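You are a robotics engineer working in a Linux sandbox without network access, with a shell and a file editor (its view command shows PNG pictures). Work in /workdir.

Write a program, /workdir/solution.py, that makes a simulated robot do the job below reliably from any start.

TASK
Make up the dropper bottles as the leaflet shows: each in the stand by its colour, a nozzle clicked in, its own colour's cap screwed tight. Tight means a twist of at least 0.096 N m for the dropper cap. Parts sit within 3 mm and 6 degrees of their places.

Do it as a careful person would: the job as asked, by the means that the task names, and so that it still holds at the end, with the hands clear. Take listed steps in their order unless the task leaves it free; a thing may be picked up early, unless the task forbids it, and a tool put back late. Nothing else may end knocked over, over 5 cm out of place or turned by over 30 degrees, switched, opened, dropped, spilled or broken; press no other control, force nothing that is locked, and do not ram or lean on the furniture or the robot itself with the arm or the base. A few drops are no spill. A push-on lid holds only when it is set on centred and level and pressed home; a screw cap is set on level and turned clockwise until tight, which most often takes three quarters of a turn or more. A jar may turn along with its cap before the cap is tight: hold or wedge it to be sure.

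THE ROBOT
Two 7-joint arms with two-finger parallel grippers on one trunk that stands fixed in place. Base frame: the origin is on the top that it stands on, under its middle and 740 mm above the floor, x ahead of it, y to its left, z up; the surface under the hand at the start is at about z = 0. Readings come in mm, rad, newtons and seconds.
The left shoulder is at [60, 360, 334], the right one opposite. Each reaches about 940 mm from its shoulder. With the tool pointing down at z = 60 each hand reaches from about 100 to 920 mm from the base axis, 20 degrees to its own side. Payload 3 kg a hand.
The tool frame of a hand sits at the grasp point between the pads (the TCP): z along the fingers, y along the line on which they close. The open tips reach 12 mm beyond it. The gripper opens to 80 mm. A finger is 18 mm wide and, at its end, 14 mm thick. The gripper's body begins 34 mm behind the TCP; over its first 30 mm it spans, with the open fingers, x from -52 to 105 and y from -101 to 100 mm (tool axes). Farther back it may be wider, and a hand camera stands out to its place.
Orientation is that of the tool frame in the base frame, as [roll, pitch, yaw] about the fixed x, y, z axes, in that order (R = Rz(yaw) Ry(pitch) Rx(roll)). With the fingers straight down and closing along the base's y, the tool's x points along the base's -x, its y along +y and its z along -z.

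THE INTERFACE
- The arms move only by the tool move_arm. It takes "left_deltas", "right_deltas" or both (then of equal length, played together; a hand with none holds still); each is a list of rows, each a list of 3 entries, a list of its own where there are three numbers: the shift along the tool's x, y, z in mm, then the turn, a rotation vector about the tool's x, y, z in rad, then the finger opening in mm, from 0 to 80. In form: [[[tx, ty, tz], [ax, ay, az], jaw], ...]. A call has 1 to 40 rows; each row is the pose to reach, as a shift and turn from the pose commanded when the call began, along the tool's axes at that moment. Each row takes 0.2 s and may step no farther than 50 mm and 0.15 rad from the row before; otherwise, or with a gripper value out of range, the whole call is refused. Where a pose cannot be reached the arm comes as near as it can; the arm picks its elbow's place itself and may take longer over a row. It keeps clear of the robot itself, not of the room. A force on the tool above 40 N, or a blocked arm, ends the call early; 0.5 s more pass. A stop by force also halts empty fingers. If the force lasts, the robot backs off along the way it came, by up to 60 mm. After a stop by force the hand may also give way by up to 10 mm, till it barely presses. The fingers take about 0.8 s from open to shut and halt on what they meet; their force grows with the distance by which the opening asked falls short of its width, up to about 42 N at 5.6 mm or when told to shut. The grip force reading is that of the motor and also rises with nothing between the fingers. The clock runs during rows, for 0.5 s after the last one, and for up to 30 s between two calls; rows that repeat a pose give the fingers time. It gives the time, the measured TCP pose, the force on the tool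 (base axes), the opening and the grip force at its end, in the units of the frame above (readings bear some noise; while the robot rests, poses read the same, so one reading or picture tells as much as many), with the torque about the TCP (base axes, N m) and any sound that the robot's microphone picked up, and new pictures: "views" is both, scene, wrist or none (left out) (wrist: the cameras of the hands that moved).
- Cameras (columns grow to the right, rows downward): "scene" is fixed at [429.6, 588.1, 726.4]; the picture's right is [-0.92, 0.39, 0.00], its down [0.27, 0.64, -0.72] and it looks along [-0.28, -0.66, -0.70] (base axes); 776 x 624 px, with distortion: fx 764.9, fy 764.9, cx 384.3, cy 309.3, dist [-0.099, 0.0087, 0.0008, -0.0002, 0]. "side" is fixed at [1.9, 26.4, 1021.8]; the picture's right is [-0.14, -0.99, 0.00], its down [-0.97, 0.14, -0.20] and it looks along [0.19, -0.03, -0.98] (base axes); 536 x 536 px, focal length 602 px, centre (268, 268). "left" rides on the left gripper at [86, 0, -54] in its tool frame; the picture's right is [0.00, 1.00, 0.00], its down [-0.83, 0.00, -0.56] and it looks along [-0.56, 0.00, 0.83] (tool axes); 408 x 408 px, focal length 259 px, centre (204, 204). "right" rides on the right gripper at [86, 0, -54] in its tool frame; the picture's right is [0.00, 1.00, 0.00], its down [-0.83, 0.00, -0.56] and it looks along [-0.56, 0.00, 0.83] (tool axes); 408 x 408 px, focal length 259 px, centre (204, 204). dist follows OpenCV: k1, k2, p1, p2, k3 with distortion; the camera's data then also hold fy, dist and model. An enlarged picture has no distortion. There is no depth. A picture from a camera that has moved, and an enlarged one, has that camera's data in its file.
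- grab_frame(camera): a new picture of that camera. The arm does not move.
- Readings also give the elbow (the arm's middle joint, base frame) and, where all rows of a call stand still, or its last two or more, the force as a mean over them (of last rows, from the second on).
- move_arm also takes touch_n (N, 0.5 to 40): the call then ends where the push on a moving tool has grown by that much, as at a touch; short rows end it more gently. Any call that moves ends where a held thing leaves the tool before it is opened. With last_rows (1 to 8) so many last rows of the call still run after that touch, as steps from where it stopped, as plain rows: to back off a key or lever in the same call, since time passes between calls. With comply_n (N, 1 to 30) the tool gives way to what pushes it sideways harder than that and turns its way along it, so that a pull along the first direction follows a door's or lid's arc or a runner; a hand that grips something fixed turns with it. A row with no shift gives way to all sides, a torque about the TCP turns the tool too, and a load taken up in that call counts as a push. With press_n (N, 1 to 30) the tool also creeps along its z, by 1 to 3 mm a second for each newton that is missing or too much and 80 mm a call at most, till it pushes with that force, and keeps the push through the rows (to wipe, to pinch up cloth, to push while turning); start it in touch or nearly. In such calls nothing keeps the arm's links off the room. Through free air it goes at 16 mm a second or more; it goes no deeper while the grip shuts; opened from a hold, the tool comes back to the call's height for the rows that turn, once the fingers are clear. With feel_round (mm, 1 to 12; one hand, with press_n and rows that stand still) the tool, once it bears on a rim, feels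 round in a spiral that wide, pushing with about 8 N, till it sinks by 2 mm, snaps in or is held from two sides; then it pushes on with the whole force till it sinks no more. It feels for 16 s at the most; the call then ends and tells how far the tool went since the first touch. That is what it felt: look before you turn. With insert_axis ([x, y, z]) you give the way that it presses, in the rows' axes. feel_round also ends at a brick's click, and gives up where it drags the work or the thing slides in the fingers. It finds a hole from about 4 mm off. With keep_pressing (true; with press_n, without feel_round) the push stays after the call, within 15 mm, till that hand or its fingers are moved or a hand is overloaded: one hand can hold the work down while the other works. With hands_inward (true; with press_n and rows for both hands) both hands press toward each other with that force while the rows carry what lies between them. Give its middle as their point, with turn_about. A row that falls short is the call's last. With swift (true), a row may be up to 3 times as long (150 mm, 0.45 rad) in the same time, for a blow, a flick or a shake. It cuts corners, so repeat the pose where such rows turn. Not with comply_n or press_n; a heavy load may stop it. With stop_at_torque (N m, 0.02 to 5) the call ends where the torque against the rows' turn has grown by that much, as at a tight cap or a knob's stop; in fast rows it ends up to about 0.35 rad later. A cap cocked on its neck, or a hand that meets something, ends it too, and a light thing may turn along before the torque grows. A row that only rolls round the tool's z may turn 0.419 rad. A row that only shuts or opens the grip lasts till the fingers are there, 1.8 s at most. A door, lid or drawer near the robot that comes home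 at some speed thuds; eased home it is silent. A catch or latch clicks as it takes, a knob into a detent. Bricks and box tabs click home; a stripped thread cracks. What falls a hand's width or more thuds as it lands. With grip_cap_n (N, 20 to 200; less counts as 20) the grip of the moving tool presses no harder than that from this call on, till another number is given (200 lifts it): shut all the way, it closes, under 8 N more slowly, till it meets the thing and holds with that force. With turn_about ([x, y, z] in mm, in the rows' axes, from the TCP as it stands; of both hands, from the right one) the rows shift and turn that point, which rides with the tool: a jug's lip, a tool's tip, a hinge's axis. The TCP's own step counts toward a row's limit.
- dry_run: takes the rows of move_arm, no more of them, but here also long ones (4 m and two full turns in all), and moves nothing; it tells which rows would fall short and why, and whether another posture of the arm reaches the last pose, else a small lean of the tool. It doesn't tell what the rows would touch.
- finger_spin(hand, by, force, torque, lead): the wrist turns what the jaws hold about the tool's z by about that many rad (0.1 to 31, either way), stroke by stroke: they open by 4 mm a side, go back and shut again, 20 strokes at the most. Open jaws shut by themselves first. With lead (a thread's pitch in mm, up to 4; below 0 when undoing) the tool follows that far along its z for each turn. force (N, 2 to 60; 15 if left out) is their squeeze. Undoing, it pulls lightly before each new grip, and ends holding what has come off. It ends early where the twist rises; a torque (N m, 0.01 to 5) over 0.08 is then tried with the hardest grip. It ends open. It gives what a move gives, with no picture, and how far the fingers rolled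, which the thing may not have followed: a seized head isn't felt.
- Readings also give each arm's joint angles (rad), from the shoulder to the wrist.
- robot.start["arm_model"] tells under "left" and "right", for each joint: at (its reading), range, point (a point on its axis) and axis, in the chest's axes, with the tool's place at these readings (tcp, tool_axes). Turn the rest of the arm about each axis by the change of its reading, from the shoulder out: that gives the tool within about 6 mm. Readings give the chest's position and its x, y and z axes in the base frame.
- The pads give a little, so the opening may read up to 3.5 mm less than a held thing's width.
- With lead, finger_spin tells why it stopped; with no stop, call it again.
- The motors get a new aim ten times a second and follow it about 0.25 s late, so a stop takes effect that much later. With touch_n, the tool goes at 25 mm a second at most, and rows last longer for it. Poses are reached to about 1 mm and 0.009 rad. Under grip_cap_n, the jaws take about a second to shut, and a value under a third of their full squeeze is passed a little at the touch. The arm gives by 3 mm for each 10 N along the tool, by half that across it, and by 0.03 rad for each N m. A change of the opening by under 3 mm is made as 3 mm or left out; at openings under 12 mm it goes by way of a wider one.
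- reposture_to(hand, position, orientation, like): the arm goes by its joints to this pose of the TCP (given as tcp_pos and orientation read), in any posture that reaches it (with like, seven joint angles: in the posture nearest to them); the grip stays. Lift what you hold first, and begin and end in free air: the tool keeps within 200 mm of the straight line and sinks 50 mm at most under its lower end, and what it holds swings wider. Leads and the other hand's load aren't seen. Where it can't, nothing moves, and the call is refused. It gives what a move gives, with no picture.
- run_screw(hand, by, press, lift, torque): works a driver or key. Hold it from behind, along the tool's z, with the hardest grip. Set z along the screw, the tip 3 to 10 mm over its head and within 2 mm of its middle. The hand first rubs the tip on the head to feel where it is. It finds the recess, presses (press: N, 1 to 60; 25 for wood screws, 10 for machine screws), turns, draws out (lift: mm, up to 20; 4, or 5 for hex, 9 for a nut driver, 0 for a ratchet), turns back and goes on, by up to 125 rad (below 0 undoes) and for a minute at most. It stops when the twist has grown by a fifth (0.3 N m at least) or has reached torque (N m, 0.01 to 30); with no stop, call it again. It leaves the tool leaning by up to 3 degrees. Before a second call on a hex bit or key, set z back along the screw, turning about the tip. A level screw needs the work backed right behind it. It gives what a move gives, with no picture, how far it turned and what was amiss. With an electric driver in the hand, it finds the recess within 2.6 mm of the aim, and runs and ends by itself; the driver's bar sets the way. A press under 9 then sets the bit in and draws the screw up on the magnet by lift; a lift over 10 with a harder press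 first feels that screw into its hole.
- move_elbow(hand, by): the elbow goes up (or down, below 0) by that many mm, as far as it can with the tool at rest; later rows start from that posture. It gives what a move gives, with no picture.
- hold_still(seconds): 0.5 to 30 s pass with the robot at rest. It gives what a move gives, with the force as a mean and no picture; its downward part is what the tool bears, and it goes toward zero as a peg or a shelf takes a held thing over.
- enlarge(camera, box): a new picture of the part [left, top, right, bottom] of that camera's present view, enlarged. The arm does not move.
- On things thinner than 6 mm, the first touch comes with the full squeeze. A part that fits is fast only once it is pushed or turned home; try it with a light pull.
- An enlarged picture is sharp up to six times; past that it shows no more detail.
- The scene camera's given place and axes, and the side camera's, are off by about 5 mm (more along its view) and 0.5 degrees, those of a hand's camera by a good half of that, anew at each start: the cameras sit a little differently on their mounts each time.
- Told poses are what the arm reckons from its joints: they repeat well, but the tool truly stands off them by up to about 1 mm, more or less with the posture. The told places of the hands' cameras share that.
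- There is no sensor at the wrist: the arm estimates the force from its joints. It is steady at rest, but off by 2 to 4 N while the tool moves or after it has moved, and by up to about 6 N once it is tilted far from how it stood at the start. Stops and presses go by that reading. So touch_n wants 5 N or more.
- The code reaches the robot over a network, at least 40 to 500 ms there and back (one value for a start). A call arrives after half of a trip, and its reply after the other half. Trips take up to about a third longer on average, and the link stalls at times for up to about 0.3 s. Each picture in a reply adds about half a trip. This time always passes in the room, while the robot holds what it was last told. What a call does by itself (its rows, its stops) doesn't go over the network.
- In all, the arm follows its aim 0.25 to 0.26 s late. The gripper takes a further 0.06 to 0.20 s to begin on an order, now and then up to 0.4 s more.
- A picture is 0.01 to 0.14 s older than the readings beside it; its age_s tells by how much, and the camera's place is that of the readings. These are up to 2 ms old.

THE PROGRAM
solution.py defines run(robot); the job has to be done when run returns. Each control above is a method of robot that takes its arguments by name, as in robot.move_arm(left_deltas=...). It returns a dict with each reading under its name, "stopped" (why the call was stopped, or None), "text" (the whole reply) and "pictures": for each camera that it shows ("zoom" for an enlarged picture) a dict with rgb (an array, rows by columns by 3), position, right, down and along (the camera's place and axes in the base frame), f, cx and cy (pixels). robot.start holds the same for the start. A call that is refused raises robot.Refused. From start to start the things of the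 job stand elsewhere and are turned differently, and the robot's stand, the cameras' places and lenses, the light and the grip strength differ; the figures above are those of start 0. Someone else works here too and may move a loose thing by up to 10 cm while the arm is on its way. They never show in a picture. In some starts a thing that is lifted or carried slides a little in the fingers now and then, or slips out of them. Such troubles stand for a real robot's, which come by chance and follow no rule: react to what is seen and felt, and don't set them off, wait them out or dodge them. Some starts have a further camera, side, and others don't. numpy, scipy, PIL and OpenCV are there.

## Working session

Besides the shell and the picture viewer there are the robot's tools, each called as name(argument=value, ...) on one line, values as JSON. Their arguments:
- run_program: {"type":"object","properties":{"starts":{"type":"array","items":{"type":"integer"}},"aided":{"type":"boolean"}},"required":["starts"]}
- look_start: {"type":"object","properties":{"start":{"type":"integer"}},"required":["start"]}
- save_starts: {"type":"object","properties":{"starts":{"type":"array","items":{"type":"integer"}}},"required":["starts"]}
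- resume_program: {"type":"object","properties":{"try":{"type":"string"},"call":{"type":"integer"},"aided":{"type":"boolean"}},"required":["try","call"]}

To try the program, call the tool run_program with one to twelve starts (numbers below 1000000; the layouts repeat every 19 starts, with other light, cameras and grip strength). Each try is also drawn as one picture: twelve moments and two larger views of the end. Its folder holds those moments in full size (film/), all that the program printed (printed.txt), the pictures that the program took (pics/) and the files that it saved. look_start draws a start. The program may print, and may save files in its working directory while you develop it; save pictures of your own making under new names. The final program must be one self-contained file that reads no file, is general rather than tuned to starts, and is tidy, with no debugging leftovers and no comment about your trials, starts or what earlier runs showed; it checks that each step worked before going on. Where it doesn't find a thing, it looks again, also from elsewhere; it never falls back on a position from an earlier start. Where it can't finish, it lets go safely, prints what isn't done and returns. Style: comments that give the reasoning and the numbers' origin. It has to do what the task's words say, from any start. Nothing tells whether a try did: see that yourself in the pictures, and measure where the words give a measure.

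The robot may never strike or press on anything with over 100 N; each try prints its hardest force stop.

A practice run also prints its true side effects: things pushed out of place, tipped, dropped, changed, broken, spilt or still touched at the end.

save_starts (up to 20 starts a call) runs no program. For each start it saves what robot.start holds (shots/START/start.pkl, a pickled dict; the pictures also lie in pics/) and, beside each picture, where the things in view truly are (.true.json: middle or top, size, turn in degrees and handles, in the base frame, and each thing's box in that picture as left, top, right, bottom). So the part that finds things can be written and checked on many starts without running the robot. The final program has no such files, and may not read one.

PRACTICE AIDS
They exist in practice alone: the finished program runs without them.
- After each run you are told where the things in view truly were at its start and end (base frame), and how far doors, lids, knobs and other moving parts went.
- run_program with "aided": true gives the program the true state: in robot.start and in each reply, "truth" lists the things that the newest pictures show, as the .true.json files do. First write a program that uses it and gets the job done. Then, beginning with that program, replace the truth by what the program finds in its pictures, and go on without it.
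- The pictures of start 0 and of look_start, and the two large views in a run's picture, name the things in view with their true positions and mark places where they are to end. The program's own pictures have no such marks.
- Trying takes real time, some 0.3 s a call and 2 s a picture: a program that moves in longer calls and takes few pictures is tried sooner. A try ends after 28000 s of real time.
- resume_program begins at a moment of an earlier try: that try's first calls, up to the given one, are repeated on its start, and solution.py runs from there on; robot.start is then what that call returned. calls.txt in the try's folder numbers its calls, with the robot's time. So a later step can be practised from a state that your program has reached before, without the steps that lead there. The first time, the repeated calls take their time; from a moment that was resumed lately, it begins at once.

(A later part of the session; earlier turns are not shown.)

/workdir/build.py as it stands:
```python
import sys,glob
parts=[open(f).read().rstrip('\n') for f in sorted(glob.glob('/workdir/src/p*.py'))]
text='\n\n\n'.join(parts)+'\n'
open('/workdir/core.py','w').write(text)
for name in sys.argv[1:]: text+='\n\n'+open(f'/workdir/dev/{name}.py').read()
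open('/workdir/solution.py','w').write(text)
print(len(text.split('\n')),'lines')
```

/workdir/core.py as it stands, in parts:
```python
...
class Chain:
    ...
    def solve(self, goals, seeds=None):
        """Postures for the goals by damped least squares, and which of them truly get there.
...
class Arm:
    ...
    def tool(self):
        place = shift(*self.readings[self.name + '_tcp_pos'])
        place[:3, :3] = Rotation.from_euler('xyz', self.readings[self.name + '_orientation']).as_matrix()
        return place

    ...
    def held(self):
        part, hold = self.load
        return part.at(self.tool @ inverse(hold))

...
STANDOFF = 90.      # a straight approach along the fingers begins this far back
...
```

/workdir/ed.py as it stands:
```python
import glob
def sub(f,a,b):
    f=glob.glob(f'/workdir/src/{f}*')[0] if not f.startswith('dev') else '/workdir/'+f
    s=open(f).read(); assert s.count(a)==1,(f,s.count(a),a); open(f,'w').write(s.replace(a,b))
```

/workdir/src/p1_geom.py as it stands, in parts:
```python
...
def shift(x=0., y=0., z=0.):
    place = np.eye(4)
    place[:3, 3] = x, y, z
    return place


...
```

```bash
cd /workdir && sed -n 282,328p src/p7_job.py; cat src/p4*.py
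```

```text
    # ------------------------------------------------------------ handling parts

    def take(self, part, way):
        """Go in along the fingers and look three times on the way; grip the part and lift it."""
        arm, grasp, views = way.arm, way.grasp, []
        goal = part.place @ grasp.hold
        self.failures.append(goal)      # struck off again if all goes well
        self.park(self.other(arm))
        self.travel(arm, way.joints)
        arm.grip(grasp.opening)
        arm.exit = arm.tool
        self.measure_fixtures(arm, part)
        for back in (STANDOFF, 45, 16):
            arm.move(goal @ shift(z=-back), 20, touch_n=TOUCH)
            views.append(arm.look(part.middle, part.shape.radius + 5 + back / 10))
            self.measure_resting(part, views)
            alike = [option for option in grasps(part, [grasp.use])
                     if abs(option.opening - arm.jaw) < 1.5 and turned_by(part.place @ option.hold, goal) < 0.15]
            ways = ways_to_take(arm, part, alike, self.table.blocks(part) + self.idle(arm))
            if not ways:
                raise Changed(f'the {part} cannot be taken as planned')
            grasp = min(ways, key=first).grasp
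            goal = part.place @ grasp.hold
        arm.settle(goal @ shift(z=-10), touch_n=TOUCH)
        arm.settle(goal, touch_n=TOUCH)
        self.close(arm, part, grasp.width if grasp.use in DIRECT else None)
        self.table.parts.remove(part)
        arm.load, arm.exit = (as_set_down(part, grasp), grasp.hold), shift(z=LIFT) @ goal
        arm.withdraw()
        arm.rest()
        self.failures.pop()

    def close(self, arm, part, width):
        """Grip a part. The pads give, so the opening reads up to 3.5 mm less than its width."""
        opening = arm.jaw
        arm.grip(0, GRIP)
        if arm.opening < 4 or (width and not width - 3.5 < arm.opening < width + 1.5):
            arm.grip(opening)
            raise Trouble(f'the {arm.name} hand did not get hold of the {part}')

    def release(self, arm):
        arm.load = None
        arm.grip(arm.opening + 10)

    def lower(self, arm, goal):
        """Lower the load until it touches, to 3 mm under the goal if the fingers can. Gives the height left."""
# ---------------------------------------------------------------- the arms

TIP = 12.                 # the fingertips reach this far beyond the TCP
FINGER_HALF = 9.          # half a finger's width
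PALM = -34.               # where the gripper's body begins


def finger_points(openings):
    """For each opening, the fingers' surface in the tool frame: 14 mm thick at the tip, about 26 mm at the root."""
    finger = np.vstack([corners(np.linspace(-FINGER_HALF, FINGER_HALF, 4),
                                np.linspace(0, np.interp(z, (PALM, -6, TIP), (26, 15.5, 14)), 3), [z])
                        for z in (TIP, 7, 1, -6, -14, -24)])
    finger = finger + np.reshape(openings, (-1, 1, 1)) / 2 * Y
    return np.concatenate([finger, finger * (1, -1, 1)], 1)


# The rest of the hand, by its least and greatest corners in the tool frame; together they have the told spans.
HAND_BOXES = np.array([((-32, -101, -100), (32, 101, PALM)),    # body
                       ((-52, -45, -72), (-32, 45, -39)),       # the block on its back
                       ((50, -22, -88), (106, 22, -44))])       # camera
HAND_POINTS = np.vstack([corners(*[np.linspace(low[k], high[k], int((high[k] - low[k]) / 16) + 2) for k in (0, 1)],
                                 (low[2], high[2])) for low, high in HAND_BOXES])
WRIST_BALLS = np.array([(0, 0, -135, 60), (0, 0, -175, 62), (0, 0, -225, 60)], float)    # x, y, z, radius
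FOREARM_BALLS = ((0., 85), (0.25, 80), (0.5, 70), (0.75, 70), (1., 85))    # share of the way to the elbow, radius
BASES = [post(shift(60, y), 80, 0, 330) for y in (-360, 360)]              # the columns under the shoulders


class Chain:
    """An arm's kinematics, for many postures at once."""

    def __init__(self, model, chest):
        self.zero = np.array(model['at'])
        self.low, self.high = np.array(model['range']).T
        self.points = carry(chest, model['point'])
        self.axes = np.array([unit(chest[:3, :3] @ axis) for axis in model['axis']])
        self.tool = chest @ aimed(model['tcp'], model['tool_axes'][2], model['tool_axes'][0])
        self.sense = np.sign(self.axes[6] @ self.tool[:3, 2])       # the two arms' last joints turn opposite ways

    def roll_left(self, joints):
        """How far the last joint lets the tool roll back, and on (clockwise, seen along the fingers)."""
        return (joints[..., 6] - self.low[6], self.high[6] - joints[..., 6])[::int(self.sense)]

    def forward(self, joints):
        """Tool poses, and a point and the direction of each joint's axis."""
        place = np.tile(np.eye(4), (len(joints), 1, 1))
        points, axes = [], []
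        for point, axis, angles in zip(self.points, self.axes, (joints - self.zero).T):
            points.append(place[:, :3, :3] @ point + place[:, :3, 3])
            axes.append(place[:, :3, :3] @ axis)
            cross = np.cross(np.eye(3), axis)
            place[:, :3, :3] @= (np.eye(3) + np.sin(angles)[:, None, None] * cross
                                 + (1 - np.cos(angles))[:, None, None] * (cross @ cross))
            place[:, :3, 3] = points[-1] - place[:, :3, :3] @ point
        return place @ self.tool, np.stack(points, 1), np.stack(axes, 1)

    def solve(self, goals, seeds=None):
        """Postures for the goals by damped least squares, and which of them truly get there.

        Without seeds the search starts elbow up and facing the goal, and the last joint is wrapped into its range.
        """
        goals = np.asarray(goals)
        if seeds is None:
            wrist = goals[:, :2, 3] - 200 * goals[:, :2, 2] - self.points[0, :2]
            joints = np.tile([0, 0, 0, 2.2, 0, 1., 0], (len(goals), 1))
            joints[:, 0] = np.arctan2(wrist[:, 1], wrist[:, 0]) * np.sign(self.axes[0, 2])
        else:
            joints = np.broadcast_to(seeds, (len(goals), 7)).copy()
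        low, high = self.low + 0.06, self.high - 0.06
        middle = (low + high) / 2
        for count in range(36 if seeds is None else 16):
            tools, points, axes = self.forward(joints)
            errors = np.c_[(goals[:, :3, 3] - tools[:, :3, 3]) / 300,
                           rotation_of(goals[:, :3, :3] @ tools[:, :3, :3].transpose(0, 2, 1))]
            slopes = np.concatenate([np.cross(axes, tools[:, None, :3, 3] - points) / 300, axes], 2)
            loose = seeds is None and count < 12
            # The spare freedom keeps the elbow up and the joints off their stops.
            drift = 0.3 * (np.clip(joints, low + 0.3, high - 0.3) - joints)
            drift[:, 2] -= 0.15 * joints[:, 2]
            drift[:, 6] *= not loose
            wanted = errors - np.einsum('nji,nj->ni', slopes, drift)
            gram = slopes.transpose(0, 2, 1) @ slopes + 1e-4 * np.eye(6)
            step = drift + (slopes @ np.linalg.solve(gram, wanted[..., None]))[..., 0]
            joints = joints + step / np.maximum(np.abs(step).max(1, keepdims=True) / 0.5, 1)
            if loose:
                joints[:, 6] = (joints[:, 6] - middle[6] + np.pi) % (2 * np.pi) + middle[6] - np.pi
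            joints[:, :7 - loose] = np.clip(joints, low, high)[:, :7 - loose]
        return joints, np.linalg.norm(errors, axis=1) < 0.006

    def balls(self, joints):
        """Centres and radii of the balls that wrap wrist and forearm."""
        tools, points, _ = self.forward(joints)
        wrist = WRIST_BALLS[:, :3] @ tools[:, :3, :3].transpose(0, 2, 1) + tools[:, None, :3, 3]
        shares, radii = np.array(FOREARM_BALLS).T
        forearm = points[:, 5, None] + shares[:, None] * (points[:, 3] - points[:, 5])[:, None]
        return np.concatenate([wrist, forearm], 1), np.r_[WRIST_BALLS[:, 3], radii]


def clearance(points, blocks, radii=0., enough=40.):
    """For each set of points, the least distance to the blocks (enough at most)."""
    room = np.full(len(points), enough)
    middles = (points.min(1) + points.max(1)) / 2
    extents = np.linalg.norm(points.max(1) - middles, axis=1) + np.max(radii)
    for block in blocks:
        near = block.distance(middles) < extents + room
        if near.any():
            room[near] = np.minimum(room[near], (block.distance(points[near]) - radii).min(1))
    return room


def placed(tools, points):
    tools = np.asarray(tools)
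    return points @ tools[:, :3, :3].transpose(0, 2, 1) + tools[:, None, :3, 3]


def finger_blocks(tool, opening):
    """Each finger as its end, and its thicker root."""
    return [Block(tool @ shift(0, side * (opening / 2 + half), z), (FINGER_HALF, half, length))
            for side in (-1, 1) for half, z, length in ((7.5, 3, 9), (13, -20, 14))]


def hand_blocks(tool, opening):
    return finger_blocks(tool, opening) + [Block(tool @ shift(*(low + high) / 2), (high - low) / 2)
                                           for low, high in HAND_BOXES] + [post(tool, 50, -270, -100)]


def pointing_down(x, y, z, tilt):
    """A tool pose with the fingers closing along y and tilted toward the robot, so that the camera looks down."""
    return shift(x, y, z) @ turn(Y * (np.pi + tilt))


class Arm:
    """One arm with its gripper and camera. Both arms share the dict of the latest readings."""

    def __init__(self, robot, name, readings):
        self.robot, self.name, self.readings = robot, name, readings
        self.side = 1 if name == 'left' else -1
        axes = readings['chest axes']
        self.chain = Chain(readings['arm_model'][name], aimed(readings['chest position'], axes[2], axes[0]))
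        self.base = BASES[self.side > 0]
        self.home = self.chain.solve([pointing_down(340, self.side * 400, 500, 0.3)])[0][0]    # clear of the other arm
        self.mount, self.table = MOUNT, None    # the camera's seat, and the table's colour in its pictures
        self.jaw = 80.                          # the opening asked
        self.load = None                        # the part that it holds, and the tool's pose in that part's frame
        self.exit = None                        # while it is among things: the pose to which it can go straight back
        self.still = False
        self.sounds = ''

    @property
    def tool(self):
        place = shift(*self.readings[self.name + '_tcp_pos'])
        place[:3, :3] = Rotation.from_euler('xyz', self.readings[self.name + '_orientation']).as_matrix()
        return place

    @property
    def joints(self):
        return np.array(self.readings[self.name + '_joint angles'])

    @property
    def opening(self):
        return self.readings[self.name + '_grip_width']

    @property
    def force(self):
        return np.array(self.readings[self.name + '_contact_force'])

    @property
    def held(self):
        part, hold = self.load
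        return part.at(self.tool @ inverse(hold))

    def blocks(self, joints):
        """The whole arm in that posture, for the other arm to miss."""
        tools, points, axes = self.chain.forward(joints[None])
        shoulder, elbow, wrist = points[0, [1, 3, 5]]
        links = [post(aimed(start, end - start), 70, -60, np.linalg.norm(end - start) + 60)
                 for start, end in ((shoulder, elbow), (elbow, wrist))]
        return [self.base, post(aimed(shoulder, axes[0, 1]), 62, -130, 130)] + links + hand_blocks(tools[0], self.opening)

    def call(self, control, **arguments):
        width = self.opening
        try:
            reply = getattr(self.robot, control)(**arguments)
        except self.robot.Refused as refusal:
            raise Changed(f'the {self.name} arm refuses: {refusal}') from None
        self.readings.update(reply)
        self.still = control == 'hold_still'
        self.sounds += ''.join(line for line in reply['text'].split('\n') if line.startswith('heard'))
        if self.load and (self.opening < 3 or 'left the tool' in (reply['stopped'] or '')):
            # A part falls faster than the fingers close. They catch it again only if it has landed, so it is let go.
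            part, self.load = self.load[0], None
            self.grip(width + 10)
            self.exit = self.tool @ shift(z=-50)
            raise Trouble(f'the {part} slipped out of the {self.name} hand')
        return reply

    def rest(self):
        if not self.still:
            self.call('hold_still', seconds=0.5)

    def step(self, steps, **options):
        """One row for each step from the pose last commanded, which under a force is not the pose reached."""
        rows = [[step[:3, 3].tolist(), rotation_of(step).tolist(), float(self.jaw)] for step in steps]
        return self.call('move_arm', **{self.name + '_deltas': rows}, **options)

    def play(self, poses, **options):
        return self.step(inverse(self.tool) @ np.asarray(poses), **options)

    def line(self, goal, stride):
        """Poses from here to the goal, stride mm a row and turns in proportion (a row may be 50 mm, 0.15 rad)."""
        distance, angle = apart(self.tool, goal)
        count = int(max(distance / stride, angle / min(0.13, stride / 150))) + 1
        return [between(self.tool, goal, (k + 1) / count) for k in range(count)]

    def follow(self, poses, **options):
        """Go through the poses. Trouble if the arm is stopped or falls short."""
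        for start in range(0, len(poses), 20):
            reply = self.play(poses[start:start + 20], **options)
            if reply['stopped']:
                raise Stopped(f'the {self.name} arm was stopped: {reply["stopped"]}')
        distance, angle = apart(self.tool, poses[-1])
        if distance > 12 or angle > 0.08:
            raise Changed(f'the {self.name} arm fell short by {distance:.0f} mm and {angle:.2f} rad')

    def move(self, goal, stride=30., **options):
        self.follow(self.line(goal, stride), **options)

    def settle(self, goal, **options):
        """Go to the goal and take out what the joints' friction leaves, by halves since they move in jerks."""
        self.move(goal, 20, **options)
        for _ in range(4):
            self.rest()
            distance, angle = apart(self.tool, goal)
            if distance < 0.55 and angle < 0.008:
                return
            self.move(between(self.tool, goal, 0.5 if distance < 2 else 1))
        distance, angle = apart(self.tool, goal)
        if distance > 1.5 or angle > 0.03:
            raise Trouble(f'the {self.name} arm cannot get to its place')

    def roll(self, angle):
        """Roll about the tool's z, for which a row may turn 0.419 rad."""
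        count = int(abs(angle) / 0.35) + 1
        if self.step([turn(Z * angle * (k + 1) / count) for k in range(count)])['stopped']:
            raise Stopped(f'the {self.name} hand was stopped as it rolled')

    def withdraw(self):
        if self.exit is not None:
            goal, self.exit = self.exit, None
            self.move(goal, 15)

    def grip(self, opening, force=200):
        self.jaw = opening
        self.step([shift()], grip_cap_n=force)
        self.rest()

    def repose(self, joints):
        """Go by the joints to the last of these postures; in halves, if the robot will not do it in one.

        Near the other arm it may refuse even a short way. Then rows do it, in which it moves its elbow aside.
        """
        tools = self.chain.forward(joints)[0]
        try:
            reply = self.call('reposture_to', hand=self.name, like=joints[-1].tolist(),
                              position=tools[-1, :3, 3].tolist(),
                              orientation=Rotation.from_matrix(tools[-1, :3, :3]).as_euler('xyz').tolist())
        except Changed:
            if len(joints) < 12:
                self.follow(self.line(tools[0], 30) + list(tools[1:]))
            else:
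                for half in np.array_split(joints, 2):
                    self.repose(half)
            return
        if reply['stopped']:
            raise Stopped(f'the {self.name} arm was stopped: {reply["stopped"]}')

    def fingers(self):
        """The two fingers as convex pieces in the base frame, a little enlarged."""
        inner = self.opening / 2
        pieces = [np.r_[corners((-9.3, 9.3), (inner - 1, inner + 14.5), (-6, 10.5)),
                        corners((-7, 7), (inner - 1, inner + 14), [11.7])],
                  np.r_[corners((-9.3, 9.3), (inner + 7, inner + 15.5), [-5]),
                        corners((-11, 11), (inner + 1, inner + 27), [PALM])]]
        return [carry(self.tool, piece * (1, side, 1)) for piece in pieces for side in (-1, 1)]

    def picture(self, point=None, radius=None):
        """The whole picture or an enlarged one round that point (68 px of it at least: six times)."""
        self.rest()
        if point is None:
            return self.robot.grab_frame(camera=self.name)['pictures'][self.name]
        whole = self.readings['whole'][self.name]
        local = carry(inverse(self.tool @ self.mount), point)
        size, scale = np.array(whole['rgb'].shape[1::-1]), whole['f'] / max(local[2], 1)
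        half = int(np.clip(radius * scale, 34, size.min() // 2))
        u, v = np.clip(np.round([whole['cx'], whole['cy']] + local[:2] * scale), half, size - half).astype(int).tolist()
        return self.robot.enlarge(camera=self.name, box=[u - half, v - half, u + half, v + half])['pictures']['zoom']

    def look(self, point=None, radius=None):
        picture = self.picture(point, radius)
        return View(picture, self.tool @ self.mount, self.fingers(), self.table)

    def panorama(self):
        """The whole picture three times enlarged, from nine parts that are matched to it in exposure."""
        whole = self.picture()
        height, width = (size // 3 for size in whole['rgb'].shape[:2])
        tiles = []
        for v, u in itertools.product((0, height, 2 * height), (0, width, 2 * width)):
            tile = self.robot.enlarge(camera=self.name, box=[u, v, u + width, v + height])['pictures']['zoom']
            wanted, got = (cv2.resize(image, (12, 12), interpolation=cv2.INTER_AREA) + 1.
                           for image in (whole['rgb'][v:v + height, u:u + width], tile['rgb']))
            gain = np.median(wanted / got, (0, 1))
            tiles.append(dict(tile, rgb=np.clip(tile['rgb'] * gain + 0.5, 0, 255).astype(np.uint8)))
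        rgb = np.vstack([np.hstack([tile['rgb'] for tile in tiles[k:k + 3]]) for k in (0, 3, 6)])
        view = View(dict(tiles[0], rgb=rgb), self.tool @ self.mount, self.fingers(), self.table)
        if self.table is None:      # most of the strip in front of the robot is bare table
            pixels = view.project(corners(np.arange(150, 400, 10), np.arange(-450, 451, 10), [0]))
            view.table = self.table = np.median(sample(view.channels, pixels[view.shows(pixels)]), 0)[1:]
        return view

    def calibrate(self):
        """Find the camera's seat from the fingers, nearly shut and wide open."""
        shots = []
        for opening, spots, radius in ((16, [0], 26), (80, [-47, 47], 15)):
            self.grip(opening)
            shots += [(self.picture(carry(self.tool, (8, y, 2)), radius), self.opening) for y in spots]
        self.mount = calibrate(shots)
```

```bash
cd /workdir && cat t_mock.py; cat src/p0*.py
```

```text
from sv import *
import sys,core,traceback
class Fake:
    class Refused(Exception): pass
    def __init__(s,n):
        R=pickle.load(open(sorted(glob.glob(f'/workdir/runs/*_start{n}/readings.pkl'))[-1],'rb')); s.start=dict(R,pictures=None)
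def setq(a,q):
    T=a.chain.forward(q[None])[0][0]; R=a.readings; n=a.name
    R[n+'_joint angles']=q.tolist(); R[n+'_tcp_pos']=T[:3,3].tolist(); R[n+'_orientation']=Rotation.from_matrix(T[:3,:3]).as_euler('xyz').tolist()
LOG=[]
def follow(a,poses,**k):
    for p in poses[::3]+[poses[-1]] if isinstance(poses,list) else list(poses[::3])+[poses[-1]]:
        q,ok=a.chain.solve([p],a.joints)
        if not ok[0]: LOG.append('SHORT')
        setq(a,q[0])
Arm.follow=follow; Arm.repose=lambda a,q:(LOG.append(">"),setq(a,q[-1])); Arm.rest=lambda a:None; Arm.settle=lambda a,g,**k:a.move(g)
def grip(a,o,f=200): a.jaw=o; a.readings[a.name+'_grip_width']=o
Arm.grip=grip; Arm.look=lambda *a:None
Job.close=lambda s,a,p,w:a.grip(w or 15); Job.measure_fixtures=lambda *a:None
def mr(s,p,v,r=8):
    if r>8 and abs(p.axis[2])<.9: p.place=p.laid_flat().place
Job.measure_resting=mr
Job.measure_held=lambda s,h,v:h.held.place; Job.measure_seat=lambda s,a,k,c:s.table.seat(k,c); Job.look_at_seat=lambda s,a,k,c,seat,*r:seat
Job.check_hold=lambda s,a,p:p
Job.lower=lambda s,a,g:(a.move(g),0)[1]; Job.press=lambda s,a:True
def screw(s,a,c,seat): LOG.append(f'roll{sum(free_roll(a,s.table.blocks(c)+s.idle(a))):.1f}'); return seat
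Job.screw=screw
_take=Job.take
def take(s,p,w): LOG.append(f'\n   {p}{p.middle[:2].round()} {w.arm.name[0]}:{w.grasp.use}/{w.grasp.width:.0f}/{w.cost:.1f}'); _take(s,p,w)
Job.take=take
_pd=Job.put_down
def pd(s,a,*r): _pd(s,a,*r); LOG.append(f'PUT{s.table.parts[-1].middle[:2].round()}')
Job.put_down=pd
_m=core.meeting
def m(g,t,n,b):
    r=_m(g,t,n,b); LOG.append(f'meet{g.chain.forward(r[0][None])[0][0][:3,3].round()}'); return r
core.meeting=m
def sim(n,T):
    J=Job(Fake(n)); J.table=T; LOG.clear(); t0=time.time()
    for a in J.arms: setq(a,a.home)
    J.survey=lambda:None
    try: J.work(); J.clear(); res='ok'
    except Trouble as e: res=f'TROUBLE {e}'
    return res,time.time()-t0
if __name__=='__main__':
    for n in map(int,sys.argv[2:]):
        res,t=sim(n,pickle.load(open(f'v/world{n}.pkl','rb')))
        text=' '.join(LOG).replace('> ','>')
        print('==',n,res,round(t),text if sys.argv[1]=='v' else ''.join('\n'+l for l in text.split('\n') if 'PUT' in l or 'SHORT' in l or (res!='ok' and text.endswith(l))))
"""Make up three dropper bottles: bottles into the stand, nozzles clicked in, caps screwed tight.

Lengths are in mm, angles in rad, forces in N. A pose is a 4 x 4 matrix in the base frame.
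"""
import contextlib
import copy
import itertools
from collections import Counter, namedtuple

import cv2
import numpy as np
from scipy.optimize import least_squares
from scipy.spatial.transform import Rotation


class Trouble(Exception):
    """A step did not work; the caller may look again and retry."""


class Changed(Trouble):
    """The plan will not do, but nothing on the table has been disturbed."""


class Stopped(Trouble):
    """An arm has met something."""


def first(entry):
    return entry[0]
```

```bash
cd /workdir && cat > /tmp/e1.py <<'EOF'
from ed import sub
sub('p6', '''    for arch, height in itertools.product((0, 0.25, 0.5, None), (0, 130, 180, 250, 340)):
        raised, reached = arm.chain.solve([shift(z=max(height - tool[2, 3], 0)) @ tool for tool in tools], ends)
        used = reached & (height > tools[:, 2, 3] + 10)
        if height and not used.any():
            continue
''', '''    for back, arch, height in itertools.product((0, STANDOFF), (0, 0.25, 0.5, None), (0, 130, 180, 250, 340)):
        # At either end the hand may first go back along its fingers, and up to that height.
        outer = tools @ shift(z=-back)
        outer[:, 2, 3] = np.maximum(outer[:, 2, 3], height)
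        raised, reached = arm.chain.solve(outer, ends)
        used = reached & (outer[:, 2, 3] > tools[:, 2, 3] + 10)
        if height and not used.any():
            continue
''')
sub('p7', '''        else:       # it is set down on whatever is under it
            place = shift(z=-arm.held.lowest) @ arm.held.place
''', '''        else:       # it is set down on whatever is under it, and is not to be taken in the same way again
            place = shift(z=-arm.held.lowest) @ arm.held.place
            self.failures += [place @ hold] * 2
''')
EOF
PYTHONPATH=.:$PYTHONPATH python /tmp/e1.py && python build.py log && (timeout 250 python -u t_mock.py v 17 & timeout 250 python -u t_mock.py q 19 22 23; wait)
```

```text
2186 lines
there is no free way for the left arm; planning anew
== 19 ok 44 
   yellow cap[ 257. -365.] l:move/32/2.6 >>>PUT[ 300. -360.] 
   nozzle[ 137. -170.] l:move/33/3.8 >>>PUT[300.  80.] 
   nozzle[326. -87.] l:move/17/1.8 >>>>>>PUT[300. 120.] 
== 17 ok 63 
   nozzle[169. -54.] l:move/17/0.4 >>PUT[220. -80.] 
   yellow cap[ 123. -226.] l:move/29/4.4 >>>>PUT[340.   0.] 
   red bottle[269. 287.] r:fit/34/0.3 >>
   blue bottle[276. 226.] r:fit/34/0.3 >
   yellow bottle[406. 178.] r:fit/34/0.2 >
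   nozzle[393. -42.] l:give/12/0.3 >>>meet[390.  10. 106.] >>>>>>
   nozzle[220. -80.] l:give/12/0.5 >>meet[390.  10. 106.] >>>>>>
   nozzle[311. -82.] l:give/12/0.9 >>meet[390.  10. 106.] >>>>>>>>
   blue cap[ 260. -283.] l:give/26/0.3 >>meet[390.  10. 106.] >>>>>>roll5.0 
   yellow cap[340.   0.] r:give/26/2.3 >>meet[390. -10. 106.] >>>>>>roll5.1 
   red cap[ 433. -228.] r:give/26/3.8 >>meet[390. -10. 106.] >>>>>>>>roll5.0 >
== 22 ok 27 
   nozzle[415.  12.] r:move/33/3.5 >>>>PUT[340. 360.] 
   red cap[ 402. -242.] l:move/26/0.3 >>>>PUT[ 420. -320.] 
== 23 ok 28 
   nozzle[200. -95.] l:move/17/0.3 >>>>>PUT[ 260. -360.] 
   yellow cap[  85. -121.] l:move/26/0.7 >>>>>>PUT[ 420. -360.] 
```

run_program(starts=[19,22,23,26,34,37])

```text
start 19: the program ran to its end; ended at 120 s after 151 calls; force stops 0; side effects: none; picture: runs/039_start19/film.png
truly, at the start (base frame, mm): bottle stand middle [172.0, 28.0, 13.0], turned 131.0 degrees; paint bottle middle [129.0, 237.0, 39.0], turned 61.0 degrees; paint bottle middle [321.0, 211.0, 39.0], turned 42.0 degrees; paint bottle middle [238.0, 222.0, 39.0], turned -115.0 degrees; dropper nozzle middle [138.0, -169.0, 6.0], turned 164.0 degrees; dropper cap middle [357.0, -293.0, 13.0], turned -48.0 degrees; dropper nozzle middle [327.0, -87.0, 6.0], turned 26.0 degrees; dropper cap middle [257.0, -365.0, 13.0], turned 110.0 degrees; dropper nozzle middle [367.0, -227.0, 6.0], turned -22.0 degrees; dropper cap middle [253.0, -273.0, 13.0], turned 103.0 degrees; dropper leaflet middle [503.0, 30.0, 133.0], turned -89.0 degrees; paint pot middle [530.0, -470.0, 44.0], turned -93.0 degrees; box lid middle [495.0, 460.0, 147.0], turned -90.0 degrees; paint pot middle [480.0, -560.0, 44.0], turned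 -66.0 degrees; nozzle holder middle [213.0, -195.0, 8.0], turned -86.0 degrees; storage box middle [495.0, 460.0, 76.0], turned -90.0 degrees
truly, at the end (base frame, mm): bottle stand middle [172.0, 28.0, 13.0], turned 131.0 degrees; paint bottle middle [129.0, 237.0, 39.0], turned 61.0 degrees; paint bottle middle [321.0, 211.0, 39.0], turned 42.0 degrees; paint bottle middle [238.0, 222.0, 39.0], turned -115.0 degrees; dropper nozzle middle [138.0, -169.0, 6.0], turned 164.0 degrees; dropper cap middle [357.0, -293.0, 13.0], turned -48.0 degrees; dropper nozzle middle [327.0, -87.0, 6.0], turned 26.0 degrees; dropper cap middle [257.0, -365.0, 13.0], turned 110.0 degrees; dropper nozzle middle [367.0, -227.0, 6.0], turned -22.0 degrees; dropper cap middle [253.0, -273.0, 13.0], turned 103.0 degrees; nozzle holder middle [213.0, -195.0, 8.0], turned -86.0 degrees; paint pot middle [530.0, -470.0, 44.0], turned -93.0 degrees; paint pot middle [480.0, -560.0, 44.0], turned -66.0 degrees
the left arm was stopped: stopped (left hand): the arm was blocked (hand on something outside); the commanded pose is now the measured one; looking again
there is no free way for the left arm; planning anew
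there is no free way for the left arm; planning anew
the left arm fell short by 52 mm and 0.02 rad; planning anew
there is no free way for the left arm; looking again
there is no free way for the left arm; looking again
there is no free way for the left arm; looking again
there is no free way for the left arm; looking again
there is no free way for the left arm; looking again
there is no free way for the left arm; looking again
there is no free way for the left arm; looking again
there is no free way for the left arm
there is no free way for the left arm
there is no free way for the left arm
Not done: red bottle, red nozzle, red cap, yellow bottle, yellow nozzle, yellow cap, blue bottle, blue nozzle, blue cap

start 22: the program ran to its end; ended at 1976 s after 1681 calls; force stops 0; side effects: none; picture: runs/039_start22/film.png
truly, at the start (base frame, mm): bottle stand middle [311.0, 5.0, 13.0], turned -90.0 degrees; paint bottle middle [96.0, 80.0, 39.0], turned -172.0 degrees; paint bottle middle [276.0, 207.0, 39.0], turned 44.0 degrees; paint bottle middle [205.0, 67.0, 39.0], turned 20.0 degrees; dropper nozzle middle [210.0, -149.0, 6.0], turned 144.0 degrees; dropper cap middle [401.0, -243.0, 13.0], turned 9.0 degrees; dropper nozzle middle [285.0, -220.0, 6.0], turned 165.0 degrees; dropper cap middle [190.0, -295.0, 13.0], turned -9.0 degrees; dropper nozzle middle [414.0, 11.0, 6.0], turned 45.0 degrees; dropper cap middle [271.0, -319.0, 13.0], turned 173.0 degrees; box lid middle [595.0, 460.0, 147.0], turned -90.0 degrees; dropper leaflet middle [549.0, -19.0, 133.0], turned -89.0 degrees; storage box middle [595.0, 460.0, 76.0], turned -90.0 degrees; paint pot middle [630.0, -470.0, 44.0], turned -93.0 degrees; paint pot middle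 [580.0, -560.0, 44.0], turned -66.0 degrees; nozzle holder middle [330.0, -175.0, 8.0], turned -90.0 degrees
truly, at the end (base frame, mm): bottle stand middle [312.0, 6.0, 13.0], turned -90.0 degrees; paint bottle middle [322.0, 69.0, 43.0], turned -90.0 degrees; paint bottle middle [322.0, 5.0, 43.0], turned 0.0 degrees; paint bottle middle [322.0, -59.0, 43.0], turned 90.0 degrees; dropper nozzle middle [322.0, 69.0, 92.0], turned -153.0 degrees; dropper cap middle [322.0, 69.0, 90.0], turned 166.0 degrees; dropper nozzle middle [322.0, 5.0, 92.0], turned -180.0 degrees; dropper cap middle [322.0, 5.0, 90.0], turned 73.0 degrees; dropper nozzle middle [322.0, -59.0, 92.0], turned 165.0 degrees; dropper cap middle [322.0, -59.0, 90.0], turned -134.0 degrees; box lid middle [595.0, 460.0, 147.0], turned -90.0 degrees
the red cap is no longer where it was; looking again
the yellow bottle slipped out of the right hand; looking again
the yellow bottle is not home; looking again
the yellow bottle is not home; looking again
the yellow bottle slipped out of the right hand; looking again
the yellow bottle slipped out of the right hand; looking again
the blue cap cannot be taken as planned; planning anew
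the left arm fell short by 22 mm and 0.00 rad; planning anew
the left arm fell short by 21 mm and 0.00 rad; planning anew
All three bottles are made up.

start 23: the program ran to its end; ended at 1565 s after 1064 calls; force stops 0; side effects: none; picture: runs/039_start23/film.png
truly, at the start (base frame, mm): bottle stand middle [305.0, 58.0, 13.0], turned -19.0 degrees; paint bottle middle [145.0, 209.0, 39.0], turned -179.0 degrees; paint bottle middle [375.0, 171.0, 39.0], turned 7.0 degrees; paint bottle middle [245.0, 205.0, 39.0], turned -113.0 degrees; dropper nozzle middle [199.0, -96.0, 13.0], turned -147.0 degrees; dropper cap middle [386.0, -271.0, 13.0], turned -54.0 degrees; dropper nozzle middle [244.0, -180.0, 6.0], turned -2.0 degrees; dropper cap middle [85.0, -122.0, 13.0], turned 138.0 degrees; dropper nozzle middle [410.0, -192.0, 6.0], turned -61.0 degrees; dropper cap middle [301.0, -230.0, 13.0], turned -138.0 degrees; dropper leaflet middle [536.0, 71.0, 133.0], turned -90.0 degrees; paint pot middle [580.0, -420.0, 44.0], turned -93.0 degrees; paint pot middle [530.0, -510.0, 44.0], turned -66.0 degrees; box lid middle [545.0, 510.0, 147.0], turned -90.0 degrees; nozzle holder middle [277.0, -106.0, 8.0], turned -93.0 degrees; storage box middle [545.0, 510.0, 76.0], turned -90.0 degrees
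truly, at the end (base frame, mm): bottle stand middle [306.0, 59.0, 13.0], turned -19.0 degrees; paint bottle middle [249.0, 89.0, 43.0], turned 161.0 degrees; paint bottle middle [309.0, 68.0, 43.0], turned -19.0 degrees; paint bottle middle [370.0, 47.0, 43.0], turned 71.0 degrees; dropper nozzle middle [370.0, 47.0, 92.0], turned -125.0 degrees; dropper cap middle [249.0, 89.0, 90.0], turned 71.0 degrees; dropper nozzle middle [249.0, 89.0, 92.0], turned -169.0 degrees; dropper cap middle [309.0, 68.0, 90.0], turned -153.0 degrees; dropper nozzle middle [309.0, 68.0, 92.0], turned -139.0 degrees; dropper cap middle [370.0, 47.0, 90.0], turned 49.0 degrees; box lid middle [545.0, 510.0, 147.0], turned -90.0 degrees
the nozzle slipped out of the left hand; looking again
All three bottles are made up.

start 26: the program ran to its end; ended at 1278 s after 1081 calls; force stops 0; side effects: none; picture: runs/039_start26/film.png
truly, at the start (base frame, mm): bottle stand middle [291.0, 14.0, 13.0], turned 177.0 degrees; paint bottle middle [403.0, 207.0, 39.0], turned -21.0 degrees; paint bottle middle [341.0, 150.0, 39.0], turned -157.0 degrees; paint bottle middle [232.0, 210.0, 39.0], turned -87.0 degrees; dropper nozzle middle [123.0, -116.0, 6.0], turned 164.0 degrees; dropper cap middle [373.0, -278.0, 13.0], turned 129.0 degrees; dropper nozzle middle [250.0, -136.0, 6.0], turned -109.0 degrees; dropper cap middle [233.0, -269.0, 13.0], turned -67.0 degrees; dropper nozzle middle [438.0, -191.0, 26.0], turned -83.0 degrees; dropper cap middle [247.0, -203.0, 13.0], turned 78.0 degrees; dropper leaflet middle [566.0, 70.0, 133.0], turned -87.0 degrees; paint pot middle [630.0, -470.0, 44.0], turned -93.0 degrees; box lid middle [595.0, 460.0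, 147.0], turned -90.0 degrees; paint pot middle [580.0, -560.0, 44.0], turned -66.0 degrees; storage box middle [595.0, 460.0, 76.0], turned -90.0 degrees; nozzle holder middle [393.0, -196.0, 8.0], turned -83.0 degrees
truly, at the end (base frame, mm): bottle stand middle [291.0, 16.0, 13.0], turned 177.0 degrees; paint bottle middle [355.0, 3.0, 43.0], turned -3.0 degrees; paint bottle middle [291.0, 6.0, 43.0], turned 175.0 degrees; paint bottle middle [227.0, 9.0, 43.0], turned -4.0 degrees; dropper nozzle middle [355.0, 2.0, 92.0], turned 179.0 degrees; dropper cap middle [355.0, 3.0, 90.0], turned 57.0 degrees; dropper nozzle middle [291.0, 6.0, 92.0], turned 175.0 degrees; dropper cap middle [291.0, 6.0, 90.0], turned 41.0 degrees; dropper nozzle middle [227.0, 9.0, 92.0], turned -40.0 degrees; dropper cap middle [227.0, 9.0, 90.0], turned 71.0 degrees; box lid middle [595.0, 460.0, 147.0], turned -90.0 degrees
the left arm fell short by 22 mm and 0.08 rad; planning anew
the left arm fell short by 23 mm and 0.00 rad; planning anew
the left arm fell short by 23 mm and 0.09 rad; planning anew
the left arm fell short by 24 mm and 0.00 rad; planning anew
the left arm fell short by 49 mm and 0.00 rad; looking again
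the left arm fell short by 49 mm and 0.10 rad; planning anew
the left arm fell short by 19 mm and 0.02 rad; planning anew
the left arm fell short by 44 mm and 0.10 rad; planning anew
the yellow cap slipped out of the left hand; looking again
All three bottles are made up.

start 34: the program ran to its end; ended at 1845 s after 1089 calls; force stops 0; side effects: none; picture: runs/039_start34/film.png
truly, at the start (base frame, mm): bottle stand middle [261.0, 211.0, 13.0], turned -170.0 degrees; paint bottle middle [177.0, 427.0, 39.0], turned -105.0 degrees; paint bottle middle [385.0, 336.0, 39.0], turned -57.0 degrees; paint bottle middle [280.0, 377.0, 39.0], turned 100.0 degrees; dropper nozzle middle [96.0, 128.0, 6.0], turned -148.0 degrees; dropper cap middle [427.0, -88.0, 13.0], turned 0.0 degrees; dropper nozzle middle [384.0, 88.0, 6.0], turned -17.0 degrees; dropper cap middle [109.0, -21.0, 13.0], turned -93.0 degrees; dropper nozzle middle [459.0, 30.0, 6.0], turned 42.0 degrees; dropper cap middle [179.0, -106.0, 13.0], turned 11.0 degrees; dropper leaflet middle [601.0, 198.0, 133.0], turned -93.0 degrees; nozzle holder middle [330.0, 25.0, 8.0], turned -90.0 degrees; box lid middle [595.0, 660.0, 147.0], turned -90.0 degrees; storage box middle [595.0, 660.0, 76.0], turned -90.0 degrees
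truly, at the end (base frame, mm): bottle stand middle [262.0, 213.0, 13.0], turned -170.0 degrees; paint bottle middle [327.0, 214.0, 43.0], turned -80.0 degrees; paint bottle middle [264.0, 203.0, 43.0], turned 10.0 degrees; paint bottle middle [200.0, 193.0, 43.0], turned -80.0 degrees; dropper nozzle middle [200.0, 193.0, 92.0], turned -169.0 degrees; dropper cap middle [327.0, 214.0, 90.0], turned 70.0 degrees; dropper nozzle middle [327.0, 214.0, 92.0], turned -168.0 degrees; dropper cap middle [264.0, 203.0, 90.0], turned 84.0 degrees; dropper nozzle middle [264.0, 203.0, 92.0], turned -143.0 degrees; dropper cap middle [200.0, 193.0, 90.0], turned 24.0 degrees
the left arm fell short by 47 mm and 0.00 rad; planning anew
All three bottles are made up.

start 37: the program ran to its end; ended at 1335 s after 991 calls; force stops 0; side effects: none; picture: runs/039_start37/film.png
truly, at the start (base frame, mm): bottle stand middle [265.0, -68.0, 13.0], turned -6.0 degrees; paint bottle middle [247.0, 227.0, 39.0], turned 86.0 degrees; paint bottle middle [364.0, 83.0, 39.0], turned 97.0 degrees; paint bottle middle [301.0, 47.0, 39.0], turned 131.0 degrees; dropper nozzle middle [263.0, -170.0, 6.0], turned -78.0 degrees; dropper cap middle [430.0, -331.0, 13.0], turned -121.0 degrees; dropper nozzle middle [342.0, -179.0, 6.0], turned 1.0 degrees; dropper cap middle [180.0, -171.0, 13.0], turned -164.0 degrees; dropper nozzle middle [404.0, -33.0, 6.0], turned 146.0 degrees; dropper cap middle [353.0, -327.0, 13.0], turned -44.0 degrees; paint pot middle [630.0, -520.0, 44.0], turned -93.0 degrees; box lid middle [595.0, 410.0, 147.0], turned -90.0 degrees; paint pot middle [580.0, -610.0, 44.0], turned -66.0 degrees; dropper leaflet middle [606.0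, -122.0, 133.0], turned -87.0 degrees; storage box middle [595.0, 410.0, 76.0], turned -90.0 degrees; nozzle holder middle [330.0, -225.0, 8.0], turned -90.0 degrees
truly, at the end (base frame, mm): bottle stand middle [265.0, -67.0, 13.0], turned -6.0 degrees; paint bottle middle [203.0, -51.0, 43.0], turned 174.0 degrees; paint bottle middle [267.0, -57.0, 43.0], turned -8.0 degrees; paint bottle middle [330.0, -64.0, 43.0], turned 82.0 degrees; dropper nozzle middle [330.0, -64.0, 92.0], turned -159.0 degrees; dropper cap middle [203.0, -51.0, 90.0], turned -157.0 degrees; dropper nozzle middle [203.0, -51.0, 92.0], turned 173.0 degrees; dropper cap middle [267.0, -57.0, 90.0], turned 67.0 degrees; dropper nozzle middle [267.0, -57.0, 92.0], turned 169.0 degrees; dropper cap middle [330.0, -64.0, 90.0], turned 53.0 degrees; box lid middle [595.0, 410.0, 147.0], turned -90.0 degrees
All three bottles are made up.
```

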